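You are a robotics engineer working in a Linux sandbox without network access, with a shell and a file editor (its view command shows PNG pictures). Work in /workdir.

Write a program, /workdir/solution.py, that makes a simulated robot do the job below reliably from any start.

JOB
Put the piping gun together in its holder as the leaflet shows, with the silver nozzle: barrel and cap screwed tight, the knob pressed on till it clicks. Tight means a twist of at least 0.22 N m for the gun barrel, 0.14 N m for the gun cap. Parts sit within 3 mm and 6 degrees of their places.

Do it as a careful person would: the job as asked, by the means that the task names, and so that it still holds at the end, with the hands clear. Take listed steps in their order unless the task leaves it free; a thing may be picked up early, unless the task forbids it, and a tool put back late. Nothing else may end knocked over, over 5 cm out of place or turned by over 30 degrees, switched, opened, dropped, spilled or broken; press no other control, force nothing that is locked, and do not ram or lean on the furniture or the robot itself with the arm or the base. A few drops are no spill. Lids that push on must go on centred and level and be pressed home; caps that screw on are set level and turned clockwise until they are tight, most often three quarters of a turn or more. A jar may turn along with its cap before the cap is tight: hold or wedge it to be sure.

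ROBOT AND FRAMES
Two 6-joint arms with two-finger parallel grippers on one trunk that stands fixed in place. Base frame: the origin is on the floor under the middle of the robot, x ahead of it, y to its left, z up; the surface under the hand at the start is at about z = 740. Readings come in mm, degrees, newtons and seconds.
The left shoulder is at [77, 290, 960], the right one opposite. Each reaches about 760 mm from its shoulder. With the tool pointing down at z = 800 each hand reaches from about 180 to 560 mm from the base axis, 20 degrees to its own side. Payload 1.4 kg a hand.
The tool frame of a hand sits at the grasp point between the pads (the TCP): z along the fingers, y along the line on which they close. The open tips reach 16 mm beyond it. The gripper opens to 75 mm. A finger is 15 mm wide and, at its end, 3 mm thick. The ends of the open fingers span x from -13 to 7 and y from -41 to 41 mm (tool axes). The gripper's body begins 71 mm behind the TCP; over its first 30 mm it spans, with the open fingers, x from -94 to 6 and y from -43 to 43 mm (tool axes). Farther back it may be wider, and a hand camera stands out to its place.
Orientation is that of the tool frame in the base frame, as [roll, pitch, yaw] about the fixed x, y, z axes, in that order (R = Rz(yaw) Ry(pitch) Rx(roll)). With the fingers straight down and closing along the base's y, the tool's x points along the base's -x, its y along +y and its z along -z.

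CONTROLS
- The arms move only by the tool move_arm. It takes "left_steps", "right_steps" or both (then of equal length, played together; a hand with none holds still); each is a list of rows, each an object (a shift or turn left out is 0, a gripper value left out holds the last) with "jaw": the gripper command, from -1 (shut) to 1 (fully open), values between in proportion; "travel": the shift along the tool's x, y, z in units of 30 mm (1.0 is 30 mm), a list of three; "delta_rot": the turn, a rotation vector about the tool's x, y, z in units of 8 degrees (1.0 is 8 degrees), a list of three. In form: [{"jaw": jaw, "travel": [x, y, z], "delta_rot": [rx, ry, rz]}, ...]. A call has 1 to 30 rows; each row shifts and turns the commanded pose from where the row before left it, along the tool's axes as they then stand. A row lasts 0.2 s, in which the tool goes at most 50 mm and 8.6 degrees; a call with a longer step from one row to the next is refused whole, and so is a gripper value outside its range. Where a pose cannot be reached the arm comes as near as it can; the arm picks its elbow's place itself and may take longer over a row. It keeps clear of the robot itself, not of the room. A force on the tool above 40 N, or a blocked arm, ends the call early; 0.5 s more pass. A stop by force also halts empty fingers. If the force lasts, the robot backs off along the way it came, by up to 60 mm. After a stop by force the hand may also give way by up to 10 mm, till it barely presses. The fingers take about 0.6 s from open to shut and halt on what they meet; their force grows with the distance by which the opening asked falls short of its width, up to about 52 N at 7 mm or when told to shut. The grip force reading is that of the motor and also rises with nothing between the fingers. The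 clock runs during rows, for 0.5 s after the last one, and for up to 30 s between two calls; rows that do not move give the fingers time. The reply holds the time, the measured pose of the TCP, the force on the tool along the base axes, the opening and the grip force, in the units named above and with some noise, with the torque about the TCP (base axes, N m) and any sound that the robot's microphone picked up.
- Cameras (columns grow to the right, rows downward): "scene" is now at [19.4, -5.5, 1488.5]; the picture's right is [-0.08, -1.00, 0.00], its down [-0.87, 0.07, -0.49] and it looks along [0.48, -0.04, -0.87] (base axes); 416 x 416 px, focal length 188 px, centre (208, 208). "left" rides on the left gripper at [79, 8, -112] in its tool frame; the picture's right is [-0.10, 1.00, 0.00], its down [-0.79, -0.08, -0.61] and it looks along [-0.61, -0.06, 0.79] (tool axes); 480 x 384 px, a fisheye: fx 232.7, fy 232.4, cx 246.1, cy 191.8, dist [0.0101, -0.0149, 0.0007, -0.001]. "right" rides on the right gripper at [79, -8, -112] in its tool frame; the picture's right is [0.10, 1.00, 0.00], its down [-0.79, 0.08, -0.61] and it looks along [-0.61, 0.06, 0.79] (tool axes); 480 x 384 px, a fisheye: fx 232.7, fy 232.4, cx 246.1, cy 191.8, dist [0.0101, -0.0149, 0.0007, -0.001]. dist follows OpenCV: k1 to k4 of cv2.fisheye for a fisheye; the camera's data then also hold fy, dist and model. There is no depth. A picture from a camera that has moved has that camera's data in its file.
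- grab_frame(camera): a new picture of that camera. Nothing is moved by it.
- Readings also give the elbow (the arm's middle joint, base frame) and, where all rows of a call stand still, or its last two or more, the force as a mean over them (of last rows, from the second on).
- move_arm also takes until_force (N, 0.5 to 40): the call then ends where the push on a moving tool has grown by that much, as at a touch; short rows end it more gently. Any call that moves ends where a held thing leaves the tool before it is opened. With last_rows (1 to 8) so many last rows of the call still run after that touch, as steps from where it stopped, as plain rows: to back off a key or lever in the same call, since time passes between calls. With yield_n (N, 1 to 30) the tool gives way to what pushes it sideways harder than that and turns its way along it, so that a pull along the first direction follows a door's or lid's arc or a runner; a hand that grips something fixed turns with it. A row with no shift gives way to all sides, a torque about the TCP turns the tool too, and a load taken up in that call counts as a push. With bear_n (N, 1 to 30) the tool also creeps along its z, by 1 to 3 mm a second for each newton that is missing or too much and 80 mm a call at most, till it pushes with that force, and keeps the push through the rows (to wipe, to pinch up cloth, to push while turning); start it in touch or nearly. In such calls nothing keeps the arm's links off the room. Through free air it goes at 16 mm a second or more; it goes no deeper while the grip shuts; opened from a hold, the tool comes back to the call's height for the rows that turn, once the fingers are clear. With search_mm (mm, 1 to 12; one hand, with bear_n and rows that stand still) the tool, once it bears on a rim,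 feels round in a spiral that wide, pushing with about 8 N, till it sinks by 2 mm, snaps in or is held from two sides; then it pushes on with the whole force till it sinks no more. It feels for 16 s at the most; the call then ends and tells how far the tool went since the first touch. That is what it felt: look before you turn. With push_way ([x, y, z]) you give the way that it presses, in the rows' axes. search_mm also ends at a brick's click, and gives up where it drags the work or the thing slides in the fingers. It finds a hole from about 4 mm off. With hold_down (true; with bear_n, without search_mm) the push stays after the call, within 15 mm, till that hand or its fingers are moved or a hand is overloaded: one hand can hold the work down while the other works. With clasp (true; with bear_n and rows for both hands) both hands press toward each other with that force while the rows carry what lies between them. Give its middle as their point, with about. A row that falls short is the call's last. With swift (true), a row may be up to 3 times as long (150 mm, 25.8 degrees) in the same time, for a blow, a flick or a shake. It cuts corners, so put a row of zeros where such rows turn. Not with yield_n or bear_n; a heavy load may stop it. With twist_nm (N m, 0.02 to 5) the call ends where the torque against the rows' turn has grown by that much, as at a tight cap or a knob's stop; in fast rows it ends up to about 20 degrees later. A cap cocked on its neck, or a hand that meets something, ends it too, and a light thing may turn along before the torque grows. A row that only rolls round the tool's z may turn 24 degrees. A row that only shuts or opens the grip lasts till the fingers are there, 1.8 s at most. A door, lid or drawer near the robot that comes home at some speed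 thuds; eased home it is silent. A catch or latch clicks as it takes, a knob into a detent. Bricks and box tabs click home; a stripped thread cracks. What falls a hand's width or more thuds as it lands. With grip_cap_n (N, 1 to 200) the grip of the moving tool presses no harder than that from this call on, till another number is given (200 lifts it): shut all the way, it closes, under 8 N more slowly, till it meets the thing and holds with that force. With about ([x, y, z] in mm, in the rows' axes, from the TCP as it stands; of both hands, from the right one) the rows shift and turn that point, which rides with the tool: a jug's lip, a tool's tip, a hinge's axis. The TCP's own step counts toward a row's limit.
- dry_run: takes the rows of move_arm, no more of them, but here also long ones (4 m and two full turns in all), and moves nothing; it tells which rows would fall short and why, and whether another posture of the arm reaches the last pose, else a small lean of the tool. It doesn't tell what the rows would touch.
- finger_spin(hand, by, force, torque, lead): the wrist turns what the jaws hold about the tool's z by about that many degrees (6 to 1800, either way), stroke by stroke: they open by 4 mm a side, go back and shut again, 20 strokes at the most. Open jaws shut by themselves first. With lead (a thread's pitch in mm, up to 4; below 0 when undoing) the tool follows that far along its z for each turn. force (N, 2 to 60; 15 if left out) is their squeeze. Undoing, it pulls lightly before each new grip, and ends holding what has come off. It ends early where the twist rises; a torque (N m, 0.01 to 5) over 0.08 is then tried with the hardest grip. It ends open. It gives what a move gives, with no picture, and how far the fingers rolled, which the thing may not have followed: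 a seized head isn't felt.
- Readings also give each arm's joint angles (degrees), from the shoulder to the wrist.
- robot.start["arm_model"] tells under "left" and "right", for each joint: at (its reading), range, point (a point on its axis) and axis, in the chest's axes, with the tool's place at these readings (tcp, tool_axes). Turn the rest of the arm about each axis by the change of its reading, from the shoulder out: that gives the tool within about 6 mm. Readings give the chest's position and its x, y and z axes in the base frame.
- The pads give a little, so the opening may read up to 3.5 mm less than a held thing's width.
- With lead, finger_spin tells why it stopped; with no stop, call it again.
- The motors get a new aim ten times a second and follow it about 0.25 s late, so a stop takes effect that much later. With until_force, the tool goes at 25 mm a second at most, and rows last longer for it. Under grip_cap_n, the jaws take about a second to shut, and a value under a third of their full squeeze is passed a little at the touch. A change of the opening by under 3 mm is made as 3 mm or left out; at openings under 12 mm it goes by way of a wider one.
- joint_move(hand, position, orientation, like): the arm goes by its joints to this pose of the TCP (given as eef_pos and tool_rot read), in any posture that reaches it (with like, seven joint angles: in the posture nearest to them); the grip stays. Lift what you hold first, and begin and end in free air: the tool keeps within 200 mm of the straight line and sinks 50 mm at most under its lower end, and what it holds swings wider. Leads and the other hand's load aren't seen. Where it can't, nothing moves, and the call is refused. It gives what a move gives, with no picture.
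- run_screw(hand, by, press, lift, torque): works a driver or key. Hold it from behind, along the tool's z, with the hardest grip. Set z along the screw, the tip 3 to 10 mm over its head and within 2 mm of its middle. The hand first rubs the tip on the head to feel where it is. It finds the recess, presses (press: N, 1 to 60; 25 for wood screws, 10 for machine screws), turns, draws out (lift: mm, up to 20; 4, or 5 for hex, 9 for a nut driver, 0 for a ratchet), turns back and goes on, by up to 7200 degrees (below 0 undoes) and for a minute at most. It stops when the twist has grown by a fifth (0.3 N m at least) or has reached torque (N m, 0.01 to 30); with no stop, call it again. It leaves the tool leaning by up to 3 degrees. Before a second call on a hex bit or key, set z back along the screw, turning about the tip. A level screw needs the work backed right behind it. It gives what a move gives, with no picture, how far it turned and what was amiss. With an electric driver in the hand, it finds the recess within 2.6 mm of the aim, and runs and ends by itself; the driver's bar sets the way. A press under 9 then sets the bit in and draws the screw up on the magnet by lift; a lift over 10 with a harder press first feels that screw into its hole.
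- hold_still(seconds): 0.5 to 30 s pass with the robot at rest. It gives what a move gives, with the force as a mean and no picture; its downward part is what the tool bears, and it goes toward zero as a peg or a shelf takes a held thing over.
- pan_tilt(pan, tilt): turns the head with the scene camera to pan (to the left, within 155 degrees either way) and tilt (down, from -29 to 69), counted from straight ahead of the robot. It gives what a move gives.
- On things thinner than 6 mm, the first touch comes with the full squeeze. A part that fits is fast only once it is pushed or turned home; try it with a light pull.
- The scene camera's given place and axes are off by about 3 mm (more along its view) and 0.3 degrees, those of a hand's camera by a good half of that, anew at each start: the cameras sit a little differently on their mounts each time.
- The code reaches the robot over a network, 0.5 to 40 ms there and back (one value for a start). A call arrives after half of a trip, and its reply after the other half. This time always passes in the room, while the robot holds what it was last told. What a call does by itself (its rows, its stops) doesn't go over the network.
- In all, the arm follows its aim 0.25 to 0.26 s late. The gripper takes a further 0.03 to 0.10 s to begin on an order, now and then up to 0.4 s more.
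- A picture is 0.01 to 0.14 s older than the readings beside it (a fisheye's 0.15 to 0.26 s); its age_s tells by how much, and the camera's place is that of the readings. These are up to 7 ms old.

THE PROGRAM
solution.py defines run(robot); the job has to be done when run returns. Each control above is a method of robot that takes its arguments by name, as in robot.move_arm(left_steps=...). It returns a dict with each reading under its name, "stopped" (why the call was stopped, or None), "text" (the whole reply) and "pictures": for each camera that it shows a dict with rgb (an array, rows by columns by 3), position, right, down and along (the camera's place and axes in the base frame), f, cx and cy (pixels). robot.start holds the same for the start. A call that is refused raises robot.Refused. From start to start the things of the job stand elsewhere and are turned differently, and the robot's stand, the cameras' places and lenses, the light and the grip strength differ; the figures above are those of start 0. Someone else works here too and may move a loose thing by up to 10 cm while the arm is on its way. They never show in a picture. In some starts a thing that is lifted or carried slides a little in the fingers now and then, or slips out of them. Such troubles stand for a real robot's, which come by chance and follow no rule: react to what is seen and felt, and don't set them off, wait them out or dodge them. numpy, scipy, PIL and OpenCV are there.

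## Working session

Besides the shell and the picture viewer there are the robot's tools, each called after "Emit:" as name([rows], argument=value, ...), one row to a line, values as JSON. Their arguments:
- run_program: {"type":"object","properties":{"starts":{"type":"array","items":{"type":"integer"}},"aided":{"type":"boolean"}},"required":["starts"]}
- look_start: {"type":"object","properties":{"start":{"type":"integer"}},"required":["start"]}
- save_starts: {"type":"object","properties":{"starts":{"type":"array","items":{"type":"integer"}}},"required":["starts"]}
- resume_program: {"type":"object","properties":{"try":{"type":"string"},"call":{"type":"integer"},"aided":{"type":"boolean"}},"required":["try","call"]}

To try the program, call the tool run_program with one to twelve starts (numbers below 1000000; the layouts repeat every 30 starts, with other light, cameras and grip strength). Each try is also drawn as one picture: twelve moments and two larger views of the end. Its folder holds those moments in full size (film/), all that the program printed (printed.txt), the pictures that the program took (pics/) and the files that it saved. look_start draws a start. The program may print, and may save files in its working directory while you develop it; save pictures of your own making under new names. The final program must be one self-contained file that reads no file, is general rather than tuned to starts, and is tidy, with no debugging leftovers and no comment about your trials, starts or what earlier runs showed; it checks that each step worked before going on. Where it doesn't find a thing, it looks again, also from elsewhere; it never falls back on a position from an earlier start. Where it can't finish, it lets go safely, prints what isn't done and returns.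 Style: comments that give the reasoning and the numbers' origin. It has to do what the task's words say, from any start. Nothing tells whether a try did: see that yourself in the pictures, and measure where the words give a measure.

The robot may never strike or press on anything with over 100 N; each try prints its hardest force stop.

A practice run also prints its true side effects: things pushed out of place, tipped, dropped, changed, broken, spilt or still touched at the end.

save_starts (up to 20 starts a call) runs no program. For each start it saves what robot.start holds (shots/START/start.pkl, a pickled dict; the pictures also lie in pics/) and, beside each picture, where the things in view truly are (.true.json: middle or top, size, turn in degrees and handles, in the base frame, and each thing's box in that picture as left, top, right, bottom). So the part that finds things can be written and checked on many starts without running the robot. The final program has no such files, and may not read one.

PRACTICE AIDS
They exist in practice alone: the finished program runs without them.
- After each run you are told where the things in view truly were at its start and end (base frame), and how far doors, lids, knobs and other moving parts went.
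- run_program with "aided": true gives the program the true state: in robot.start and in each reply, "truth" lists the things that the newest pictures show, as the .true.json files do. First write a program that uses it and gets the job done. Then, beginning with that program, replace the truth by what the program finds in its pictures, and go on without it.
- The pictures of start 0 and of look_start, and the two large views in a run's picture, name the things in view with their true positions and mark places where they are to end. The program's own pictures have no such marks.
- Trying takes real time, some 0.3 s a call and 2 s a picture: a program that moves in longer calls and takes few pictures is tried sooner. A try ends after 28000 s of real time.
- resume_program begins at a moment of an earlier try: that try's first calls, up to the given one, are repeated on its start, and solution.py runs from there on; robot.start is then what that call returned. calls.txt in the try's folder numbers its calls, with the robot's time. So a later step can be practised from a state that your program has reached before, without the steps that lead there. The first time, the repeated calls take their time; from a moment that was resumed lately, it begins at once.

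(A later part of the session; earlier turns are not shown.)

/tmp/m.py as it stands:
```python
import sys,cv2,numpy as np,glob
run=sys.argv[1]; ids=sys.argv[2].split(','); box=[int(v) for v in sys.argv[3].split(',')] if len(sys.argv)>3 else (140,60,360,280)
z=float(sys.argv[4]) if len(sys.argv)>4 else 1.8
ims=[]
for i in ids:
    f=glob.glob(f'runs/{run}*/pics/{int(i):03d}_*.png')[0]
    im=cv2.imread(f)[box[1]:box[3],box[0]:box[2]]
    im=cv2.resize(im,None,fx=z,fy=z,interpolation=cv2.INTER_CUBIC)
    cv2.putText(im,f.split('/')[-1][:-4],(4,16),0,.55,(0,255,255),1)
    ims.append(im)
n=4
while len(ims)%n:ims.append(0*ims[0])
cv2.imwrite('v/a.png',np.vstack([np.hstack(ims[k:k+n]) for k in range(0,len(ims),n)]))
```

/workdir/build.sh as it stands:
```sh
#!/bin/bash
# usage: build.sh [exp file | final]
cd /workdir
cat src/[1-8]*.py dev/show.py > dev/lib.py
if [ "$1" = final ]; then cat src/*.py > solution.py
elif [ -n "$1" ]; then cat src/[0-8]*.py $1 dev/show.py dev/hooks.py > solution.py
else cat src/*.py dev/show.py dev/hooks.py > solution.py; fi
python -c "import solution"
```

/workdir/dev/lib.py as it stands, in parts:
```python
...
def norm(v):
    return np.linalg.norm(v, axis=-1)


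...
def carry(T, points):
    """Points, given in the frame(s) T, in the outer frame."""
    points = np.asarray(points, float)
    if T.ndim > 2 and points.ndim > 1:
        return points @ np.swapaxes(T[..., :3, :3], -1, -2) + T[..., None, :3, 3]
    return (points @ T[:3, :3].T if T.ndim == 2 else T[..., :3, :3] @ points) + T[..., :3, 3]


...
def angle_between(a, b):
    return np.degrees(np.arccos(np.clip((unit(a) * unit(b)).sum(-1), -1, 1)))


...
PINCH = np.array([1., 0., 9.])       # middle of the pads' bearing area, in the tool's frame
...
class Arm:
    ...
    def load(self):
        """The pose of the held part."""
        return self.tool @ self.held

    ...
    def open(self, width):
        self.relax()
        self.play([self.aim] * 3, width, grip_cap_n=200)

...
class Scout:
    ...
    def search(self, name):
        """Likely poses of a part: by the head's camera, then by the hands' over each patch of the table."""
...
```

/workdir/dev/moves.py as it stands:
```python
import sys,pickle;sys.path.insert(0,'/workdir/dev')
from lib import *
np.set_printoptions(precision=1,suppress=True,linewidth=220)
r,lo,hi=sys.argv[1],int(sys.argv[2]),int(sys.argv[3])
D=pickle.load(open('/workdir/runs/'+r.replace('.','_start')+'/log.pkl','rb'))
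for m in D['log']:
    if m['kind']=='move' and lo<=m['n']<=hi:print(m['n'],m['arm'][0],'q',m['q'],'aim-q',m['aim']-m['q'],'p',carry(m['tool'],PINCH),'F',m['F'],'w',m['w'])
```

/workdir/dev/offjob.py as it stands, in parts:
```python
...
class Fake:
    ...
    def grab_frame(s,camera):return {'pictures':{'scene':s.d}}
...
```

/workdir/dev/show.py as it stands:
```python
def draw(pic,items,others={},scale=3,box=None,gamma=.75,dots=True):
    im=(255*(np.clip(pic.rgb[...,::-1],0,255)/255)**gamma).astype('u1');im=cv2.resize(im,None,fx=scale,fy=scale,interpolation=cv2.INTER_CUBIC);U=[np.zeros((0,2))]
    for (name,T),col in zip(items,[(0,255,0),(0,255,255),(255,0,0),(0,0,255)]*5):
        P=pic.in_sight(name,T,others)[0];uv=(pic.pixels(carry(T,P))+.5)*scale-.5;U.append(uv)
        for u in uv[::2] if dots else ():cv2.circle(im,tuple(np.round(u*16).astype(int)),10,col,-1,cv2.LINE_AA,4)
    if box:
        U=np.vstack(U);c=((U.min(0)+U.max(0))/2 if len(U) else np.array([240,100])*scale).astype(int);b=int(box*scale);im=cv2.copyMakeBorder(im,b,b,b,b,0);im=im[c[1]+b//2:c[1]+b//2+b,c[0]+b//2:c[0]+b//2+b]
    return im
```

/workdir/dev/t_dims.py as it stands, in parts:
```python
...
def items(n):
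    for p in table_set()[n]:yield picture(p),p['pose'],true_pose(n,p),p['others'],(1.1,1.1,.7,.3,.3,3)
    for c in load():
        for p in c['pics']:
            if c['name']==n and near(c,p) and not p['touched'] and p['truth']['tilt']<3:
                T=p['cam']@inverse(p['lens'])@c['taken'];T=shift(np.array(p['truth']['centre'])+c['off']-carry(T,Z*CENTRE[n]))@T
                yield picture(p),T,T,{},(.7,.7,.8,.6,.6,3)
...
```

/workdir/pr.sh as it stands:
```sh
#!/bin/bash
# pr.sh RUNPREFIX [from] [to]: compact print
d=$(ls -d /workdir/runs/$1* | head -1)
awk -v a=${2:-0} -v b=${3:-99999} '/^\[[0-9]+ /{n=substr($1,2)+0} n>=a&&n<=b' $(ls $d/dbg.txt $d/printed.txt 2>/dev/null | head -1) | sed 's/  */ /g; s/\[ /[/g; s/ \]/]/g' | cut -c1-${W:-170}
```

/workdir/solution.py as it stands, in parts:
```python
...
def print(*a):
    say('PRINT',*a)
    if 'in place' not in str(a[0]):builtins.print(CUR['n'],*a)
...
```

View /workdir/v/a.png

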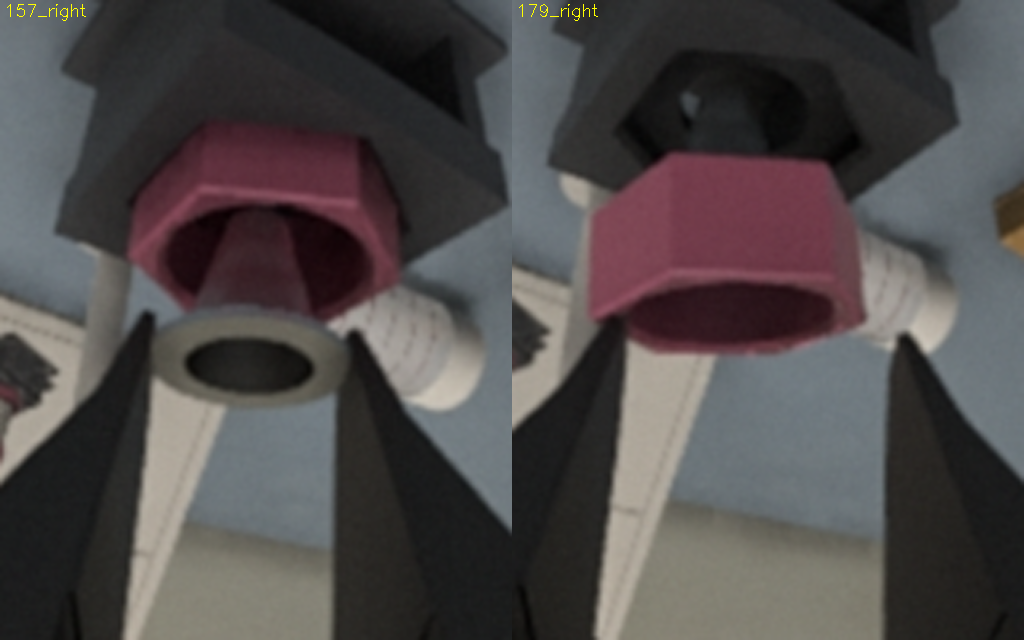

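Emit:
run_program(starts=[351], aided=true)

```text
start 351: the program ran to its end; ended at 881 s after 691 calls; force stops 0; side effects: none; picture: runs/051_start351/film.png
truly, at the start (base frame, mm): gun collar middle [622.0, 167.0, 752.0], turned 36.0 degrees; round nozzle middle [487.0, -204.0, 757.0], turned -123.0 degrees; gun plunger middle [520.0, -101.0, 807.0], turned 21.0 degrees; dose sleeve middle [402.0, -189.0, 751.0], turned -59.0 degrees; gun barrel middle [510.0, -1.0, 760.0], turned -87.0 degrees; gun cap middle [274.0, -120.0, 749.0], turned 177.0 degrees; gun knob middle [346.0, -253.0, 752.0], turned -67.0 degrees; thumb nut middle [330.0, 475.0, 748.0], turned -90.0 degrees; mill crank middle [340.0, 390.0, 749.0], turned 0.0 degrees; thumb nut middle [330.0, 535.0, 748.0], turned -90.0 degrees; long shaft roller middle [453.0, 432.0, 770.0], turned 16.0 degrees; roller rest middle [495.0, 455.0, 747.0], turned -90.0 degrees; short shaft roller middle [537.0, 455.0, 770.0], turned 1.0 degrees; star nozzle middle [425.0, 54.0, 762.0], turned -90.0 degrees; leaflet middle [696.0, -211.0, 873.0], turned -94.0 degrees; nozzle block middle [425.0, 90.0, 750.0], turned -90.0 degrees
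truly, at the end (base frame, mm): gun collar middle [435.0, -101.0, 802.0], turned -30.0 degrees; round nozzle middle [435.0, -101.0, 778.0], turned -108.0 degrees; gun plunger middle [435.0, -101.0, 865.0], turned 32.0 degrees; dose sleeve middle [436.0, -101.0, 902.0], turned -62.0 degrees; gun barrel middle [435.0, -101.0, 840.0], turned 106.0 degrees; gun cap middle [435.0, -101.0, 882.0], turned 137.0 degrees; gun knob middle [435.0, -101.0, 935.0], turned -46.0 degrees; thumb nut middle [330.0, 535.0, 748.0], turned -90.0 degrees; thumb nut middle [330.0, 475.0, 748.0], turned -90.0 degrees; mill crank middle [340.0, 390.0, 749.0], turned 0.0 degrees; long shaft roller middle [453.0, 432.0, 770.0], turned 16.0 degrees; roller rest middle [495.0, 455.0, 747.0], turned -90.0 degrees; short shaft roller middle [537.0, 455.0, 770.0], turned 1.0 degrees; flour drawer middle [365.0, 820.0, 761.0], turned -90.0 degrees
691 The piping gun is put together.
```

```bash
cd /workdir && W=170 ./pr.sh 051_start351 120 160 | grep -v 'fit holder' | tail -42; python dev/moves.py 051.351 146 154; cat > exp/probe.py <<'E'

def run(robot):
    r=robot.start
    for k,v in r.items():
        if k.startswith('right_') or k=='t':print(k,v)
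    r=robot.grab_frame(camera='right')
    for x in r.get('truth',[]) if isinstance(r.get('truth',[]),list) else r['truth']['things']:
        if x['name'] in('gun collar','round nozzle'):print(x['name'],x['centre'],x['yaw'],x['tilt'])
    r=robot.hold_still(seconds=1)
    r=robot.grab_frame(camera='right')
    for x in r.get('truth',[]) if isinstance(r.get('truth',[]),list) else r['truth']['things']:
        if x['name'] in('gun collar','round nozzle'):print(x['name'],x['centre'],x['yaw'],x['tilt'])
E
cp exp/probe.py solution.py
```

```text
[125 201] > put_on right
[126 203] . nozzle [4.2 -2.2 95.] tilt [-0.6 -0.1] spin 19.3 lead [-4.3 2.1 -3.] F [0.1, -0.2, 0.7] Mz 0.00 w 37.10 31.90
[127 204] . nozzle [2.4 -2.2 88.1] tilt [-0.3 0.1] spin 19.4 lead [-2.4 2.1 -2.1] F [0.5, -0.8, 0.8] Mz 0.03 w 37.10 31.40
[129 205] fit nozzle 0.66 d [0.49 0.69 0.29 0.05 -0.04 0.] mid [436.4 -98.7 844.5] tilt 0.2 [438.0, -102.0, 845.0] yaw -103.0 tilt 0
[129 205] fit nozzle 0.66 d [0.48 0.68 0.3 0.05 -0.04 0.] mid [436.4 -98.7 844.5] tilt 0.2 [438.0, -102.0, 845.0] yaw -103.0 tilt 0
[129 205] load nozzle moved [-0.3 -0. 0.3 -0.1 -0. 0.] 
[130 206] . nozzle [2.5 -2.1 66.9] tilt [-0.4 -0.1] spin 19.4 lead [-2.6 2.2 -3.] F [1.5, 0.4, 0.6] Mz 0.00 w 37.10 32.00
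[132 207] fit nozzle 0.69 d [-1.66 0.21 1.22 0.02 0.44 0.] mid [433.5 -100.1 823.4] tilt 0.2 [436.0, -103.0, 823.0] yaw -103.0 tilt 0
[132 207] fit nozzle 0.68 d [-1.65 0.21 1.22 0.01 0.44 0.] mid [433.5 -100.1 823.4] tilt 0.2 [436.0, -103.0, 823.0] yaw -103.0 tilt 0
[132 207] load nozzle moved [1.2 -0.1 -1.8 -0. 0.5 0.] 
[133 208] . nozzle [-0.5 -3.1 63.6] tilt [0.5 0.3] spin 19.5 lead [0.5 3.1 0.3] F [-2.8, -1.4, 0.4] Mz 0.05 w 37.10 31.80
[135 209] fit nozzle 0.74 d [-1.77 0.11 1.35 -0.12 0.49 0.] mid [433.1 -99.7 820.3] tilt 0.7 [436.0, -102.0, 820.0] yaw -103.0 tilt 0
[135 209] fit nozzle 0.74 d [-1.77 0.11 1.35 -0.11 0.49 0.] mid [433.1 -99.7 820.3] tilt 0.7 [436.0, -102.0, 820.0] yaw -103.0 tilt 0
[135 209] load nozzle moved [0. -0. -0.2 0.1 0.1 -0.1] 
[136 210] . nozzle [0. 1.6 62.3] tilt [0.2 0.1] spin 19.5 lead [0.6 3.2 0.3] F [0.1, -0.3, 0.0] Mz 0.03 w 37.10 31.40
[137 211] . nozzle [0.3 1.8 61.4] tilt [0.2 0.] spin 19.5 lead [0.4 2.2 -0.3] F [-0.7, -1.1, 0.4] Mz -0.01 w 37.10 31.70
[138 212] . nozzle [2.1 2.4 61.8] tilt [-0.1 -0.1] spin 19.4 lead [-1.6 0.7 -2.2] F [-0.6, -0.9, 1.3] Mz -0.02 w 37.10 31.30
[139 212] . nozzle [0.9 1.8 60.] tilt [-0.1 -0.1] spin 19.4 lead [-1.5 0.1 -1.9] F [0.5, -0.5, 0.5] Mz 0.01 w 37.10 31.70
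[140 213] . nozzle [-0. 1.3 58.5] tilt [-0. -0.1] spin 19.4 lead [-0.9 -0.3 -1.9] F [0.3, 1.1, 1.4] Mz 0.00 w 37.10 32.40
[141 214] . nozzle [0.1 1.5 57.9] tilt [-0.1 -0.2] spin 19.4 lead [-1. -1.1 -2.8] F [0.6, 0.6, -0.5] Mz 0.01 w 37.10 31.50
[142 214] . nozzle [0.2 1.5 56.4] tilt [-0.1 -0.2] spin 19.4 lead [-1.2 -1.9 -2.8] F [-0.7, 0.0, -0.4] Mz -0.01 w 37.10 31.80
[143 215] . nozzle [-0.3 -0.3 54.6] tilt [-0.1 -0.1] spin 19.4 lead [-0.8 -0.9 -2.4] F [0.8, -0.2, 0.3] Mz -0.01 w 37.10 31.70
[144 216] . nozzle [0. -0.1 53.5] tilt [-0.1 -0.1] spin 19.4 lead [-1. -0.9 -2.9] F [-0.5, -0.4, 0.3] Mz 0.03 w 37.10 31.40
[145 217] . nozzle [0.2 0.1 52.1] tilt [-0.2 -0.1] spin 19.5 lead [-1.2 -1. -3.] F [0.6, -0.2, -0.1] Mz 0.01 w 37.10 31.90
[146 217] . nozzle [-0. -0.1 49.3] tilt [-0.1 -0.1] spin 19.5 lead [-0.9 -0.9 -2.7] F [0.7, -0.1, -0.1] Mz 0.00 w 37.10 31.50
[147 218] . nozzle [0.4 0.2 48.9] tilt [-0.2 -0.1] spin 19.5 lead [-1.4 -1.1 -4.8] F [0.6, -0.2, 3.2] Mz 0.01 w 37.10 31.60
[148 219] . nozzle [0.6 -0. 48.6] tilt [-0.2 -0.1] spin 19.5 lead [-2.8 -1.7 -7.4] F [-0.9, -0.6, 3.0] Mz 0.01 w 37.10 31.30
[149 220] . nozzle [0.2 -0.3 48.] tilt [-0.1 -0.] spin 19.4 lead [-12.1 -6.7 -13.2] F [-2.2, -0.1, 4.5] Mz 0.02 w 37.10 31.50
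[150 220] . nozzle [0.2 -0.3 47.7] tilt [-0.2 -0.] spin 19.5 lead [-16.9 -9.3 -17.6] F [-0.9, -0.2, 5.1] Mz -0.03 w 37.10 31.50
[150 220] sink nozzle right gap -4.78 away -0.01 side 0.35 pitch 31 Fz 5.10
[150 220] > let_go right
[151 222] . nozzle [0.3 -0.2 48.3] tilt [-0.1 0.] spin 19.5 lead [-0.1 -0.1 -0.6] F [-2.9, -1.6, 1.4] Mz 0.04 w 37.10 31.40
[152 223] . nozzle [3.2 2.8 54.8] tilt [-0.7 -0.7] spin 19.7 lead [-3. -3.1 -7.1] F [-1.3, -0.1, 1.0] Mz -0.02 w 53.10 0.10
[153 224] > confirm nozzle 24.00 right
[155 225] fit nozzle 0.50 d [0.09 -0.18 -0.39 0.29 0.02 0.] mid [433.4 -96.8 777.6] tilt 0.3 [435.0, -100.0, 778.0] yaw -107.0 tilt 0
[158 231] fit nozzle 1.00 d [0.05 -0.04 -0.78 -0.04 -0.08 0.] mid [433.4 -96.5 775.2] tilt 0.1 [435.0, -100.0, 778.0] yaw -107.0 tilt 0
[158 231] < confirm True
[158 231] PRINT The nozzle is in place.
[158 231] > add barrel
[158 231] SNAP 
[158 231] > find barrel
[158 231] > survey
146 r q [ 28.1  24.7 113.8  10.5  89.6   0.6] aim-q [-0.   0.2  0.3 -0.4  0.  -0. ] p [434.1 -96.7 818.1] F [0.7, -0.1, -0.1] w 37.1
147 r q [ 28.1  24.7 113.8  10.3  89.6   0.6] aim-q [-0.   0.5  0.5 -0.7  0.  -0. ] p [434.5 -96.4 817.7] F [0.6, -0.2, 3.2] w 37.1
148 r q [ 28.1  24.8 113.8  10.2  89.7   0.6] aim-q [-0.   0.7  0.7 -0.8 -0.  -0. ] p [434.6 -96.6 817.4] F [-0.9, -0.6, 3.0] w 37.1
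149 r q [ 28.1  24.9 113.8  10.3  89.7   0.7] aim-q [-0.   1.   1.   0.8 -0.  -0. ] p [434.3 -96.8 816.7] F [-2.2, -0.1, 4.5] w 37.1
150 r q [ 28.1  24.9 113.9  10.2  89.7   0.6] aim-q [-0.   1.4  1.2  1.3 -0.   0. ] p [434.3 -96.8 816.5] F [-0.9, -0.2, 5.1] w 37.1
151 r q [ 28.1  24.9 113.7  10.5  89.7   0.6] aim-q [ 0.   0.   0.2 -0.3  0.   0. ] p [434.4 -96.8 817.1] F [-2.9, -1.6, 1.4] w 37.1
152 r q [ 28.1  24.2 113.3  10.6  89.3   0.6] aim-q [ 0.   0.6  0.6 -0.5  0.4  0. ] p [437.  -94.  823.5] F [-1.3, -0.1, 1.0] w 53.1
153 r q [ 28.1  20.  108.6  20.1  89.2   0.6] aim-q [-0.  -0.6 -0.1  0.1  0.1 -0. ] p [435.6 -94.1 863.8] F [0.0, 0.1, -0.3] w 53.1
```

Emit:
resume_program(try="050_start351", call=148, aided=true)

```text
start 351: the program ran to its end; ended at 218 s after 3 calls; force stops 0; side effects: pg collar is still touched; pg nozzle is still touched; picture: runs/052_start351/film.png
truly, at the start (base frame, mm): gun collar middle [622.0, 167.0, 752.0], turned 36.0 degrees; round nozzle middle [487.0, -204.0, 757.0], turned -123.0 degrees; gun plunger middle [520.0, -101.0, 807.0], turned 21.0 degrees; dose sleeve middle [402.0, -189.0, 751.0], turned -59.0 degrees; gun barrel middle [510.0, -1.0, 760.0], turned -87.0 degrees; gun cap middle [274.0, -120.0, 749.0], turned 177.0 degrees; gun knob middle [346.0, -253.0, 752.0], turned -67.0 degrees; thumb nut middle [330.0, 475.0, 748.0], turned -90.0 degrees; mill crank middle [340.0, 390.0, 749.0], turned 0.0 degrees; thumb nut middle [330.0, 535.0, 748.0], turned -90.0 degrees; long shaft roller middle [453.0, 432.0, 770.0], turned 16.0 degrees; roller rest middle [495.0, 455.0, 747.0], turned -90.0 degrees; short shaft roller middle [537.0, 455.0, 770.0], turned 1.0 degrees; star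 nozzle middle [425.0, 54.0, 762.0], turned -90.0 degrees; leaflet middle [696.0, -211.0, 873.0], turned -94.0 degrees; nozzle block middle [425.0, 90.0, 750.0], turned -90.0 degrees
truly, at the end (base frame, mm): gun collar middle [436.0, -100.0, 802.0], turned -30.0 degrees; round nozzle middle [437.0, -99.0, 803.0], turned -103.0 degrees; gun plunger middle [520.0, -101.0, 807.0], turned 21.0 degrees; dose sleeve middle [402.0, -189.0, 751.0], turned -59.0 degrees; gun barrel middle [510.0, -1.0, 760.0], turned -87.0 degrees; gun cap middle [274.0, -120.0, 749.0], turned 177.0 degrees; gun knob middle [346.0, -253.0, 752.0], turned -67.0 degrees; star nozzle middle [425.0, 54.0, 762.0], turned -90.0 degrees; nozzle block middle [425.0, 90.0, 750.0], turned -90.0 degrees; thumb nut middle [330.0, 535.0, 748.0], turned -90.0 degrees; thumb nut middle [330.0, 475.0, 748.0], turned -90.0 degrees; leaflet middle [696.0, -211.0, 873.0], turned -94.0 degrees; mill crank middle [340.0, 390.0, 749.0], turned 0.0 degrees; long shaft roller middle [453.0, 432.0, 770.0], turned 16.0 degrees; roller rest middle [495.0, 455.0, 747.0], turned -90.0 degrees; short shaft roller middle [537.0, 455.0, 770.0], turned 1.0 degrees
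t 216.1
right_eef_pos [433.4, -100.4, 825.6]
right_tool_rot [179.6, 31.1, -152.5]
right_contact_force [-1.8, 0.1, 6.2]
right_wrist_torque [0.0, -0.01, -0.01]
right_width 37.0
right_grip_force 32.1
right_joint angles [28.0, 24.9, 0.0, 114.1, 10.0, 89.8, 0.4]
right_elbow [176.0, -238.0, 1200.0]
gun collar [436.0, -100.0, 802.0] -30.0 0
round nozzle [437.0, -99.0, 803.0] -103.0 1
gun collar [436.0, -100.0, 802.0] -30.0 0
round nozzle [437.0, -99.0, 803.0] -103.0 1
```

Emit:
resume_program(try="050_start351", call=150, aided=true)

```text
start 351: the program ran to its end; ended at 220 s after 3 calls; force stops 0; side effects: pg collar is still touched; picture: runs/053_start351/film.png
truly, at the start (base frame, mm): gun collar middle [622.0, 167.0, 752.0], turned 36.0 degrees; round nozzle middle [487.0, -204.0, 757.0], turned -123.0 degrees; gun plunger middle [520.0, -101.0, 807.0], turned 21.0 degrees; dose sleeve middle [402.0, -189.0, 751.0], turned -59.0 degrees; gun barrel middle [510.0, -1.0, 760.0], turned -87.0 degrees; gun cap middle [274.0, -120.0, 749.0], turned 177.0 degrees; gun knob middle [346.0, -253.0, 752.0], turned -67.0 degrees; thumb nut middle [330.0, 475.0, 748.0], turned -90.0 degrees; mill crank middle [340.0, 390.0, 749.0], turned 0.0 degrees; thumb nut middle [330.0, 535.0, 748.0], turned -90.0 degrees; long shaft roller middle [453.0, 432.0, 770.0], turned 16.0 degrees; roller rest middle [495.0, 455.0, 747.0], turned -90.0 degrees; short shaft roller middle [537.0, 455.0, 770.0], turned 1.0 degrees; star nozzle middle [425.0, 54.0, 762.0], turned -90.0 degrees; leaflet middle [696.0, -211.0, 873.0], turned -94.0 degrees; nozzle block middle [425.0, 90.0, 750.0], turned -90.0 degrees
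truly, at the end (base frame, mm): gun collar middle [435.0, -100.0, 804.0], turned -32.0 degrees; round nozzle middle [434.0, -100.0, 780.0], turned -114.0 degrees; gun plunger middle [520.0, -101.0, 807.0], turned 21.0 degrees; dose sleeve middle [402.0, -189.0, 751.0], turned -59.0 degrees; gun barrel middle [510.0, -1.0, 760.0], turned -87.0 degrees; gun cap middle [274.0, -120.0, 749.0], turned 177.0 degrees; gun knob middle [346.0, -253.0, 752.0], turned -67.0 degrees; star nozzle middle [425.0, 54.0, 762.0], turned -90.0 degrees; nozzle block middle [425.0, 90.0, 750.0], turned -90.0 degrees; thumb nut middle [330.0, 535.0, 748.0], turned -90.0 degrees; thumb nut middle [330.0, 475.0, 748.0], turned -90.0 degrees; leaflet middle [696.0, -211.0, 873.0], turned -94.0 degrees; mill crank middle [340.0, 390.0, 749.0], turned 0.0 degrees; long shaft roller middle [453.0, 432.0, 770.0], turned 16.0 degrees; roller rest middle [495.0, 455.0, 747.0], turned -90.0 degrees; short shaft roller middle [537.0, 455.0, 770.0], turned 1.0 degrees
t 218.5
right_eef_pos [430.3, -96.1, 830.3]
right_tool_rot [178.0, 31.2, -152.7]
right_contact_force [-0.6, 1.1, 1.4]
right_mean force [-0.82, 0.18, 1.55]
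right_wrist_torque [0.02, 0.04, 0.04]
right_width 53.0
right_grip_force 0.1
right_joint angles [28.2, 24.1, 0.0, 114.1, 10.6, 88.4, 0.7]
right_elbow [172.0, -240.0, 1201.1]
gun collar [435.0, -100.0, 804.0] -32.0 4
round nozzle [434.0, -101.0, 780.0] -114.0 4
gun collar [435.0, -100.0, 804.0] -32.0 4
round nozzle [434.0, -100.0, 780.0] -114.0 4
```

Emit:
resume_program(try="050_start351", call=151, aided=true)

```text
start 351: the program ran to its end; ended at 221 s after 3 calls; force stops 0; side effects: none; picture: runs/054_start351/film.png
truly, at the start (base frame, mm): gun collar middle [622.0, 167.0, 752.0], turned 36.0 degrees; round nozzle middle [487.0, -204.0, 757.0], turned -123.0 degrees; gun plunger middle [520.0, -101.0, 807.0], turned 21.0 degrees; dose sleeve middle [402.0, -189.0, 751.0], turned -59.0 degrees; gun barrel middle [510.0, -1.0, 760.0], turned -87.0 degrees; gun cap middle [274.0, -120.0, 749.0], turned 177.0 degrees; gun knob middle [346.0, -253.0, 752.0], turned -67.0 degrees; thumb nut middle [330.0, 475.0, 748.0], turned -90.0 degrees; mill crank middle [340.0, 390.0, 749.0], turned 0.0 degrees; thumb nut middle [330.0, 535.0, 748.0], turned -90.0 degrees; long shaft roller middle [453.0, 432.0, 770.0], turned 16.0 degrees; roller rest middle [495.0, 455.0, 747.0], turned -90.0 degrees; short shaft roller middle [537.0, 455.0, 770.0], turned 1.0 degrees; star nozzle middle [425.0, 54.0, 762.0], turned -90.0 degrees; leaflet middle [696.0, -211.0, 873.0], turned -94.0 degrees; nozzle block middle [425.0, 90.0, 750.0], turned -90.0 degrees
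truly, at the end (base frame, mm): gun collar middle [433.0, -103.0, 839.0], turned -37.0 degrees; round nozzle middle [431.0, -107.0, 815.0], turned -121.0 degrees; gun plunger middle [520.0, -101.0, 807.0], turned 21.0 degrees; dose sleeve middle [402.0, -189.0, 751.0], turned -59.0 degrees; gun barrel middle [510.0, -1.0, 760.0], turned -87.0 degrees; gun cap middle [274.0, -120.0, 749.0], turned 177.0 degrees; gun knob middle [346.0, -253.0, 752.0], turned -67.0 degrees; star nozzle middle [425.0, 54.0, 762.0], turned -90.0 degrees; nozzle block middle [425.0, 90.0, 750.0], turned -90.0 degrees; thumb nut middle [330.0, 535.0, 748.0], turned -90.0 degrees; thumb nut middle [330.0, 475.0, 748.0], turned -90.0 degrees; leaflet middle [696.0, -211.0, 873.0], turned -94.0 degrees; mill crank middle [340.0, 390.0, 749.0], turned 0.0 degrees; long shaft roller middle [453.0, 432.0, 770.0], turned 16.0 degrees; roller rest middle [495.0, 455.0, 747.0], turned -90.0 degrees; short shaft roller middle [537.0, 455.0, 770.0], turned 1.0 degrees
t 219.9
right_eef_pos [426.9, -97.6, 868.3]
right_tool_rot [177.9, 30.3, -152.6]
right_contact_force [-0.5, 0.6, -1.6]
right_wrist_torque [0.03, 0.02, 0.03]
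right_width 53.0
right_grip_force 0.1
right_joint angles [28.1, 19.7, 0.0, 110.0, 20.0, 88.3, 0.6]
right_elbow [156.0, -249.0, 1208.0]
gun collar [433.0, -103.0, 838.0] -36.0 12
round nozzle [430.0, -107.0, 815.0] -119.0 12
gun collar [433.0, -103.0, 838.0] -37.0 12
round nozzle [431.0, -107.0, 815.0] -121.0 12
```

```bash
cd /workdir && ./build.sh && cat > dev/t_open.py <<'E'
import sys,pickle,glob;sys.path.insert(0,'/workdir/dev')
from lib import *
np.set_printoptions(precision=1,suppress=True,linewidth=220)
res={}
for f in sorted(sum((glob.glob('/workdir/runs/%s_*/log.pkl'%r) for r in sys.argv[1].split(',')),[])):
    L=[m for m in pickle.load(open(f,'rb'))['log'] if m['kind']=='move']
    for a,b,c in zip(L,L[1:],L[2:]):
        if b['holds'] and b['arm']==c['arm'] and c['w']>b['w']+6 and c['holds']==b['holds']:
            d=carry(c['tool'],PINCH)-carry(b['tool'],PINCH)
            res.setdefault(b['holds'],[]).append((norm(d[:2]),d[2],angle_between(b['tool'][:3,2],-Z),a['F'][2],f.split('/')[-2][:3]+'.'+f.split('start')[1].split('/')[0],c['n']))
for k,v in res.items():
    A=np.array([x[:4] for x in v]);print(k,len(v),'aside pct',np.percentile(A[:,0],[50,90,100]),'up pct',np.percentile(A[:,1],[0,50,90,100]))
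    print('   ',[('%.1f %.1f p%.0f %s:%d'%(x[0],x[1],x[2],x[4],x[5])) for x in sorted(v,key=lambda x:-np.hypot(x[0],x[1]))[:6]])
E
python dev/t_open.py 045,047,051; ls runs/050_start356/pics | grep png | sed 's/.png//' | tr '\n' ' '
```

```text
collar 25 aside pct [0.3 1.1 4.8] up pct [-1.2 -0.2  0.3  0.9]
    ['4.8 0.9 p30 047.315:98', '4.0 0.5 p30 047.321:89', '0.4 -1.2 p20 045.311:88', '1.1 -0.5 p17 047.313:88', '1.0 -0.7 p20 045.304:98', '0.9 0.4 p20 045.309:98']
nozzle 24 aside pct [3.1 4.4 8.1] up pct [-0.1  5.   7.8 11.4]
    ['4.4 11.4 p31 045.306:136', '8.1 8.0 p20 047.314:138', '4.5 9.7 p31 045.301:140', '4.2 7.3 p20 047.316:136', '4.0 7.2 p22 045.307:131', '3.3 7.0 p21 047.317:151']
barrel 25 aside pct [0.3 0.7 1. ] up pct [-2.5 -0.1  0.5  0.9]
    ['0.5 -2.5 p66 047.316:182', '0.5 -1.6 p82 045.307:184', '0.7 -1.5 p66 051.351:201', '1.0 -0.9 p66 047.321:192', '1.0 -0.5 p55 047.317:210', '0.5 0.9 p82 045.303:193']
plunger 24 aside pct [0.4 1.1 1.6] up pct [-2.1 -0.1  0.2  0.8]
    ['1.6 -2.1 p31 047.312:361', '0.5 -1.9 p30 047.315:365', '1.6 -0.5 p41 047.318:390', '1.3 -1.1 p19 047.319:356', '0.3 -1.2 p40 045.302:380', '0.8 -0.9 p30 045.311:351']
cap 24 aside pct [0.4 1.2 2.1] up pct [-2.  -0.   0.3  1.3]
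    ['1.3 -2.0 p31 045.302:426', '2.1 -0.6 p20 047.313:402', '1.1 1.3 p18 045.301:428', '0.4 -1.5 p20 047.315:411', '1.4 0.3 p31 045.304:418', '0.8 -0.8 p21 045.311:404']
sleeve 24 aside pct [0.3 0.9 1.6] up pct [-2.4 -0.1  0.2  1.2]
    ['0.2 -2.4 p31 045.302:606', '0.6 -2.1 p42 047.321:608', '0.2 -1.8 p20 045.300:583', '1.1 1.2 p18 045.301:606', '1.6 -0.0 p20 047.322:580', '0.6 -1.0 p30 045.309:730']
knob 24 aside pct [0.8 1.5 1.9] up pct [-3.4 -0.1  0.6  1. ]
    ['1.2 -3.4 p32 045.302:650', '0.9 -2.8 p31 045.304:644', '1.6 -1.5 p22 045.309:780', '1.9 -0.1 p23 045.311:633', '0.2 -1.9 p21 045.300:628', '1.5 -0.7 p21 045.301:651']
000_left 000_right 000_scene 008_scene 012_left 016_left 021_left 025_left 029_left 033_left 039_right 043_right 048_right 052_right 057_right 061_right 065_scene 069_left 072_left 076_left 083_left 088_left 091_left 094_left 131_left 166_left 202_left 236_left 265_left 300_left 303_left 338_left 341_left 361_left 366_scene 369_left 372_left 375_left 380_left 385_left 388_left 410_left 415_scene 418_left 424_right 427_right 433_right 439_right 442_right 461_right 465_right 590_right 593_scene 596_right 599_right 602_right 609_right 613_right 616_right 639_right 642_scene 645_right 648_right 654_scene 657_right 660_right 663_right 668_right 672_right 675_right 696_right 699_right 822_right 825_scene 828_right 831_right 834_right 845_right 849_right 852_right 875_right 879_scene 882_right 885_right 888_right 894_right 898_right 901_right 921_right 924_right 943_right 
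```

```bash
cd /workdir && python /tmp/m.py 050_start356 76,83,91,94,131,202,338,361 160,70,330,230 2.0; W=150 ./pr.sh 047_start315 72 101 | grep -v 'fit holder' | cut -c1-140
```

```text
[73 144] fit collar 0.65 d [-1.54 -0.6 1.26 0.16 0.93 0.55] mid [436.4 1.5 821.] tilt 0.4 [439.0, -1.0, 821.0] yaw -149.0 tilt 1
[73 144] fit collar 0.66 d [-1.51 -0.59 1.23 0.19 0.92 0.53] mid [436.4 1.4 821.] tilt 0.4 [439.0, -1.0, 821.0] yaw -149.0 tilt 1
[73 144] load collar moved [0. 0.3 -0.1 -0.1 0.2 -0.2] 
[74 145] . collar [-3.7 2.2 62.6] tilt [0.2 -0.4] spin -59.5 lead [-0.1 -2.5 2.] F [2.0, -1.2, -1.0] Mz -0.02 w 48.30 29.90
[75 145] . collar [-2.8 1.5 63.] tilt [0. -0.2] spin -59.5 lead [0.9 -2.8 0.2] F [-1.3, 0.7, -0.6] Mz 0.02 w 48.30 29.60
[76 146] . collar [-1.7 -0.2 62.5] tilt [-0. -0.2] spin -59.6 lead [1.2 -1.9 -0.8] F [-2.4, 1.9, 0.5] Mz -0.03 w 48.30 30.10
[77 147] . collar [-1.1 -0.6 60.2] tilt [0.1 -0.3] spin -59.6 lead [1.4 -1.4 -0.1] F [-1.9, 1.7, -0.6] Mz 0.04 w 48.30 30.10
[78 148] . collar [-0.1 -0.8 59.1] tilt [0.1 -0.2] spin -59.6 lead [1. -0.9 -0.5] F [-3.4, 2.6, 0.7] Mz 0.04 w 48.30 29.80
[79 148] . collar [0.3 -1. 59.2] tilt [-0.1 -0.1] spin -59.6 lead [0.7 -0.3 -2.1] F [0.1, 0.5, 0.7] Mz 0.03 w 48.30 29.90
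[80 149] . collar [1.7 -2. 59.4] tilt [-0.3 0.1] spin -59.6 lead [-0.9 1.2 -3.8] F [-0.1, 0.2, 0.4] Mz 0.00 w 48.30 29.80
[81 150] . collar [2.1 -2.7 58.8] tilt [-0.6 0.3] spin -59.9 lead [-2.1 2.9 -4.7] F [-3.7, 1.0, -0.4] Mz 0.10 w 48.30 30.00
[82 150] . collar [2. -2.8 58.9] tilt [-0.8 0.5] spin -59.9 lead [-4. 5.1 -6.8] F [1.7, -0.4, 3.1] Mz 0.02 w 48.30 29.50
[83 151] . collar [2. -2.4 58.7] tilt [-0.8 0.6] spin -59.9 lead [-11.3 12.1 -13.9] F [2.4, -1.1, 3.2] Mz 0.03 w 48.30 30.20
[84 152] . collar [1.8 -2.3 58.3] tilt [-0.9 0.7] spin -59.9 lead [-16.5 17.2 -19.2] F [1.2, -1.3, 5.2] Mz 0.01 w 48.30 30.10
[85 153] . collar [1.7 -2. 58.] tilt [-0.8 1.] spin -59.9 lead [-21.4 21.9 -24.3] F [1.7, -0.6, 5.4] Mz 0.04 w 48.30 30.10
[85 153] sink collar left gap 7.95 away 2.54 side -0.60 pitch 32 Fz 5.40
[85 153] > rub 2.50
[86 157] . collar [0.1 -0.9 57.8] tilt [-0.9 1.1] spin -60.1 lead [-19.9 20.7 -24.1] F [1.4, -0.6, 5.8] Mz 0.01 w 48.30 30.60
[87 158] . collar [0.9 -1.9 58.8] tilt [-1. 1.3] spin -60.2 lead [-0.8 1. -1.] F [-2.7, 1.3, 1.2] Mz -0.01 w 48.30 30.30
[88 159] . collar [-1.3 -0. 59.] tilt [-0.3 0.7] spin -60.1 lead [0. 2. -2.7] F [-1.3, 0.5, -0.2] Mz 0.01 w 48.30 29.80
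[89 159] . collar [-1. 0.4 58.3] tilt [-0.2 0.5] spin -60.0 lead [0.4 1.5 -3.5] F [-0.4, 1.0, 1.2] Mz 0.03 w 48.30 29.30
[90 160] . collar [-0.8 0.4 58.2] tilt [-0.3 0.5] spin -60.0 lead [0.7 1.4 -4.9] F [-4.1, 3.5, 1.9] Mz -0.03 w 48.30 29.90
[91 161] . collar [-1.1 0.6 58.1] tilt [-0. 0.3] spin -60.0 lead [0.3 2. -7.] F [-2.1, 2.0, 1.2] Mz 0.02 w 48.30 29.80
[92 162] . collar [-2.6 2.9 51.5] tilt [0.5 -0.4] spin -60.1 lead [-3.7 5.2 -7.4] F [-1.1, -0.9, 0.1] Mz -0.02 w 48.30 29.20
[93 162] . collar [-1.4 1.7 51.4] tilt [0.4 -0.2] spin -60.1 lead [3.6 -1.8 -5.6] F [-1.8, 1.0, 2.1] Mz -0.02 w 48.30 29.60
[94 163] . collar [-1.7 2.1 51.3] tilt [1. -0.7] spin -60.0 lead [-1.5 2.8 -12.6] F [-4.7, 2.4, 5.4] Mz 0.01 w 48.30 30.00
[95 164] . collar [-1.7 2.3 51.1] tilt [1. -0.8] spin -60.0 lead [-4.5 5.3 -18.2] F [-1.9, 1.9, 6.0] Mz 0.00 w 48.30 29.40
[96 164] . collar [-1.8 2.4 50.9] tilt [1.2 -0.9] spin -60.0 lead [-7.6 7.9 -23.6] F [-4.1, 3.7, 6.9] Mz 0.02 w 48.30 29.50
[96 164] sink collar left gap 0.92 away -2.96 side 0.56 pitch 30 Fz 6.90
[96 164] > let_go left
[97 166] . collar [-2.3 2.6 51.4] tilt [1.3 -0.9] spin -60.0 lead [0.5 -0.2 -0.5] F [0.0, 1.0, -0.1] Mz -0.03 w 48.30 30.10
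[98 167] . collar [-6.9 0.6 52.3] tilt [2.3 -0.8] spin -60.1 lead [5.1 1.8 -1.4] F [-1.6, 0.1, 1.5] Mz 0.01 w 63.20 0.00
[99 168] > confirm collar 54 left
[101 169] fit collar 0.53 d [-0.13 0.09 -0.04 0.47 -0.68 0.08] mid [433.6 1.2 801.] tilt 0.8 [434.0, 0.0, 802.0] yaw -150.0 tilt 0
[101 169] < confirm True
[101 169] PRINT The collar is in place.
[101 169] > add nozzle
[101 169] SNAP 
[101 169] > find nozzle
[101 169] > survey
```

View /workdir/v/a.png

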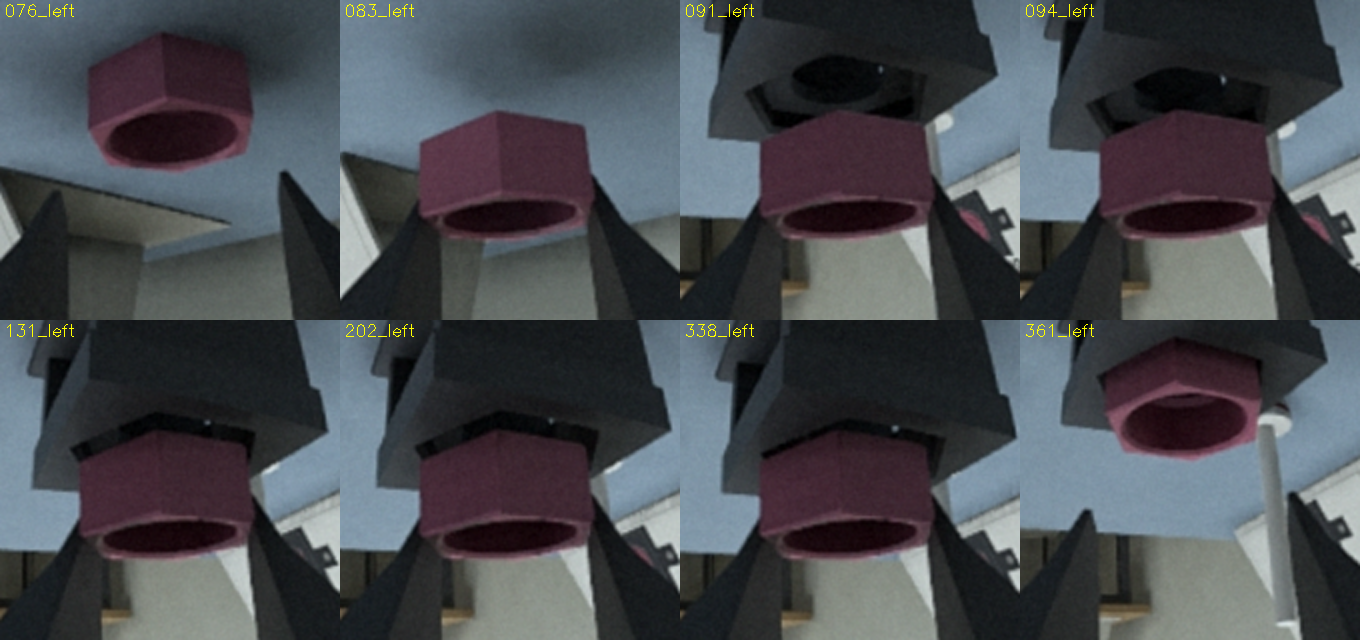

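```bash
cd /workdir && cat > dev/t_bias.py <<'E'
import sys,re,glob,numpy as np
rows={}
for f in sorted(sum((glob.glob('/workdir/runs/%s_*/dbg.txt'%r) for r in sys.argv[1].split(',')),[])):
    L=open(f).read().split('\n');tries=0
    for i,l in enumerate(L):
        if '> put_on' in l:tries=0
        m=re.search(r'sink (\w+) (\w+) gap (\S+) away (\S+) side (\S+) pitch (\d+)',l)
        if m:
            tries+=1
            if '> let_go' in L[i+1] and not any('> put_down' in x for x in L[max(0,i-12):i]):
                rows.setdefault(m[1],[]).append((int(m[6]),float(m[4]),float(m[5]),tries,f.split('/')[-2][:3]+'.'+f.split('start')[1].split('/')[0]))
for k,v in rows.items():
    A=np.array([x[:4] for x in v]);print(k,len(v))
    for lo,hi in((0,15),(15,25),(25,35),(35,50),(50,95)):
        s=A[(A[:,0]>=lo)&(A[:,0]<hi)]
        if len(s):print('   pitch %d-%d n %d away %.2f+-%.2f side %.2f+-%.2f retried %d max %d'%(lo,hi,len(s),s[:,1].mean(),s[:,1].std(),s[:,2].mean(),s[:,2].std(),(s[:,3]>1).sum(),s[:,3].max()))
    print('   ',[(x[4],x[0],x[1],x[3]) for x in v if x[3]>1 or abs(x[1])>2][:12])
E
ls runs | cut -c1-3 | uniq -c | awk '$1>5{printf "%s(%s) ",$2,$1}'; echo; python dev/t_bias.py 040,041,042,043,044,045,047,049,051
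```

```text
009(12) 023(9) 024(9) 025(12) 027(8) 028(12) 029(12) 031(8) 032(6) 034(12) 035(6) 045(12) 047(12) 048(12) 049(10) 050(12) 
nozzle 35
   pitch 0-15 n 2 away 1.35+-0.80 side 0.51+-0.15 retried 0 max 1
   pitch 15-25 n 23 away 0.51+-0.67 side 0.10+-0.49 retried 0 max 1
   pitch 25-35 n 5 away 0.47+-0.70 side 0.27+-0.32 retried 0 max 1
   pitch 35-50 n 1 away 0.49+-0.00 side 0.20+-0.00 retried 0 max 1
   pitch 50-95 n 4 away -0.20+-0.65 side -0.56+-0.67 retried 0 max 1
    [('049.337', 1, 2.15, 1)]
barrel 37
   pitch 25-35 n 1 away 3.93+-0.00 side 1.01+-0.00 retried 0 max 1
   pitch 35-50 n 4 away -0.06+-0.60 side -0.34+-0.13 retried 1 max 2
   pitch 50-95 n 32 away 0.45+-0.87 side 0.14+-0.81 retried 3 max 6
    [('042.217', 91, -0.34, 2), ('045.309', 56, -0.68, 6), ('047.318', 45, -0.89, 2), ('049.337', 30, 3.93, 1), ('049.338', 55, -0.34, 4)]
knob 33
   pitch 0-15 n 1 away -0.80+-0.00 side 0.08+-0.00 retried 0 max 1
   pitch 15-25 n 18 away -0.58+-0.65 side 0.17+-0.55 retried 0 max 1
   pitch 25-35 n 7 away -0.59+-0.21 side 0.12+-0.70 retried 0 max 1
   pitch 35-50 n 3 away -1.19+-0.54 side -0.48+-0.74 retried 0 max 1
   pitch 50-95 n 4 away -0.13+-0.74 side -0.04+-0.89 retried 1 max 2
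    [('049.339', 72, 0.26, 2)]
collar 35
   pitch 0-15 n 6 away -0.11+-0.66 side -0.04+-0.28 retried 1 max 2
   pitch 15-25 n 19 away -0.53+-0.48 side 0.12+-0.50 retried 1 max 2
   pitch 25-35 n 8 away -1.50+-0.79 side 0.01+-0.49 retried 2 max 3
   pitch 35-50 n 1 away -1.90+-0.00 side 1.16+-0.00 retried 1 max 11
   pitch 50-95 n 1 away -2.05+-0.00 side 0.42+-0.00 retried 1 max 2
    [('047.315', 30, -2.96, 2), ('049.336', 11, -1.39, 2), ('049.337', 73, -2.05, 2), ('049.342', 40, -1.9, 11), ('049.343', 20, -0.82, 2), ('049.345', 30, -2.21, 1), ('051.351', 30, -1.68, 3)]
plunger 33
   pitch 15-25 n 4 away 0.07+-0.62 side -0.38+-0.43 retried 0 max 1
   pitch 25-35 n 10 away 0.28+-0.43 side -0.33+-0.65 retried 1 max 2
   pitch 35-50 n 10 away 0.59+-0.79 side 0.34+-0.73 retried 0 max 1
   pitch 50-95 n 9 away 0.78+-0.93 side -0.29+-0.91 retried 2 max 6
    [('045.301', 29, 0.43, 2), ('045.309', 51, 2.55, 1), ('047.318', 41, 2.75, 1), ('049.338', 61, 1.45, 6), ('049.343', 81, -1.03, 2)]
cap 33
   pitch 15-25 n 19 away -0.23+-0.46 side -0.17+-0.66 retried 0 max 1
   pitch 25-35 n 11 away -0.32+-0.47 side -0.07+-0.62 retried 0 max 1
   pitch 35-50 n 3 away -0.19+-0.00 side -0.06+-0.58 retried 0 max 1
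    []
sleeve 33
   pitch 0-15 n 1 away 0.50+-0.00 side 1.05+-0.00 retried 0 max 1
   pitch 15-25 n 13 away -0.09+-0.54 side 0.15+-0.74 retried 0 max 1
   pitch 25-35 n 9 away 0.75+-0.63 side 0.09+-0.73 retried 1 max 2
   pitch 35-50 n 9 away 0.67+-0.53 side 0.18+-0.62 retried 0 max 1
   pitch 50-95 n 1 away 0.63+-0.00 side -0.21+-0.00 retried 0 max 1
    [('049.340', 31, 0.08, 2)]
```

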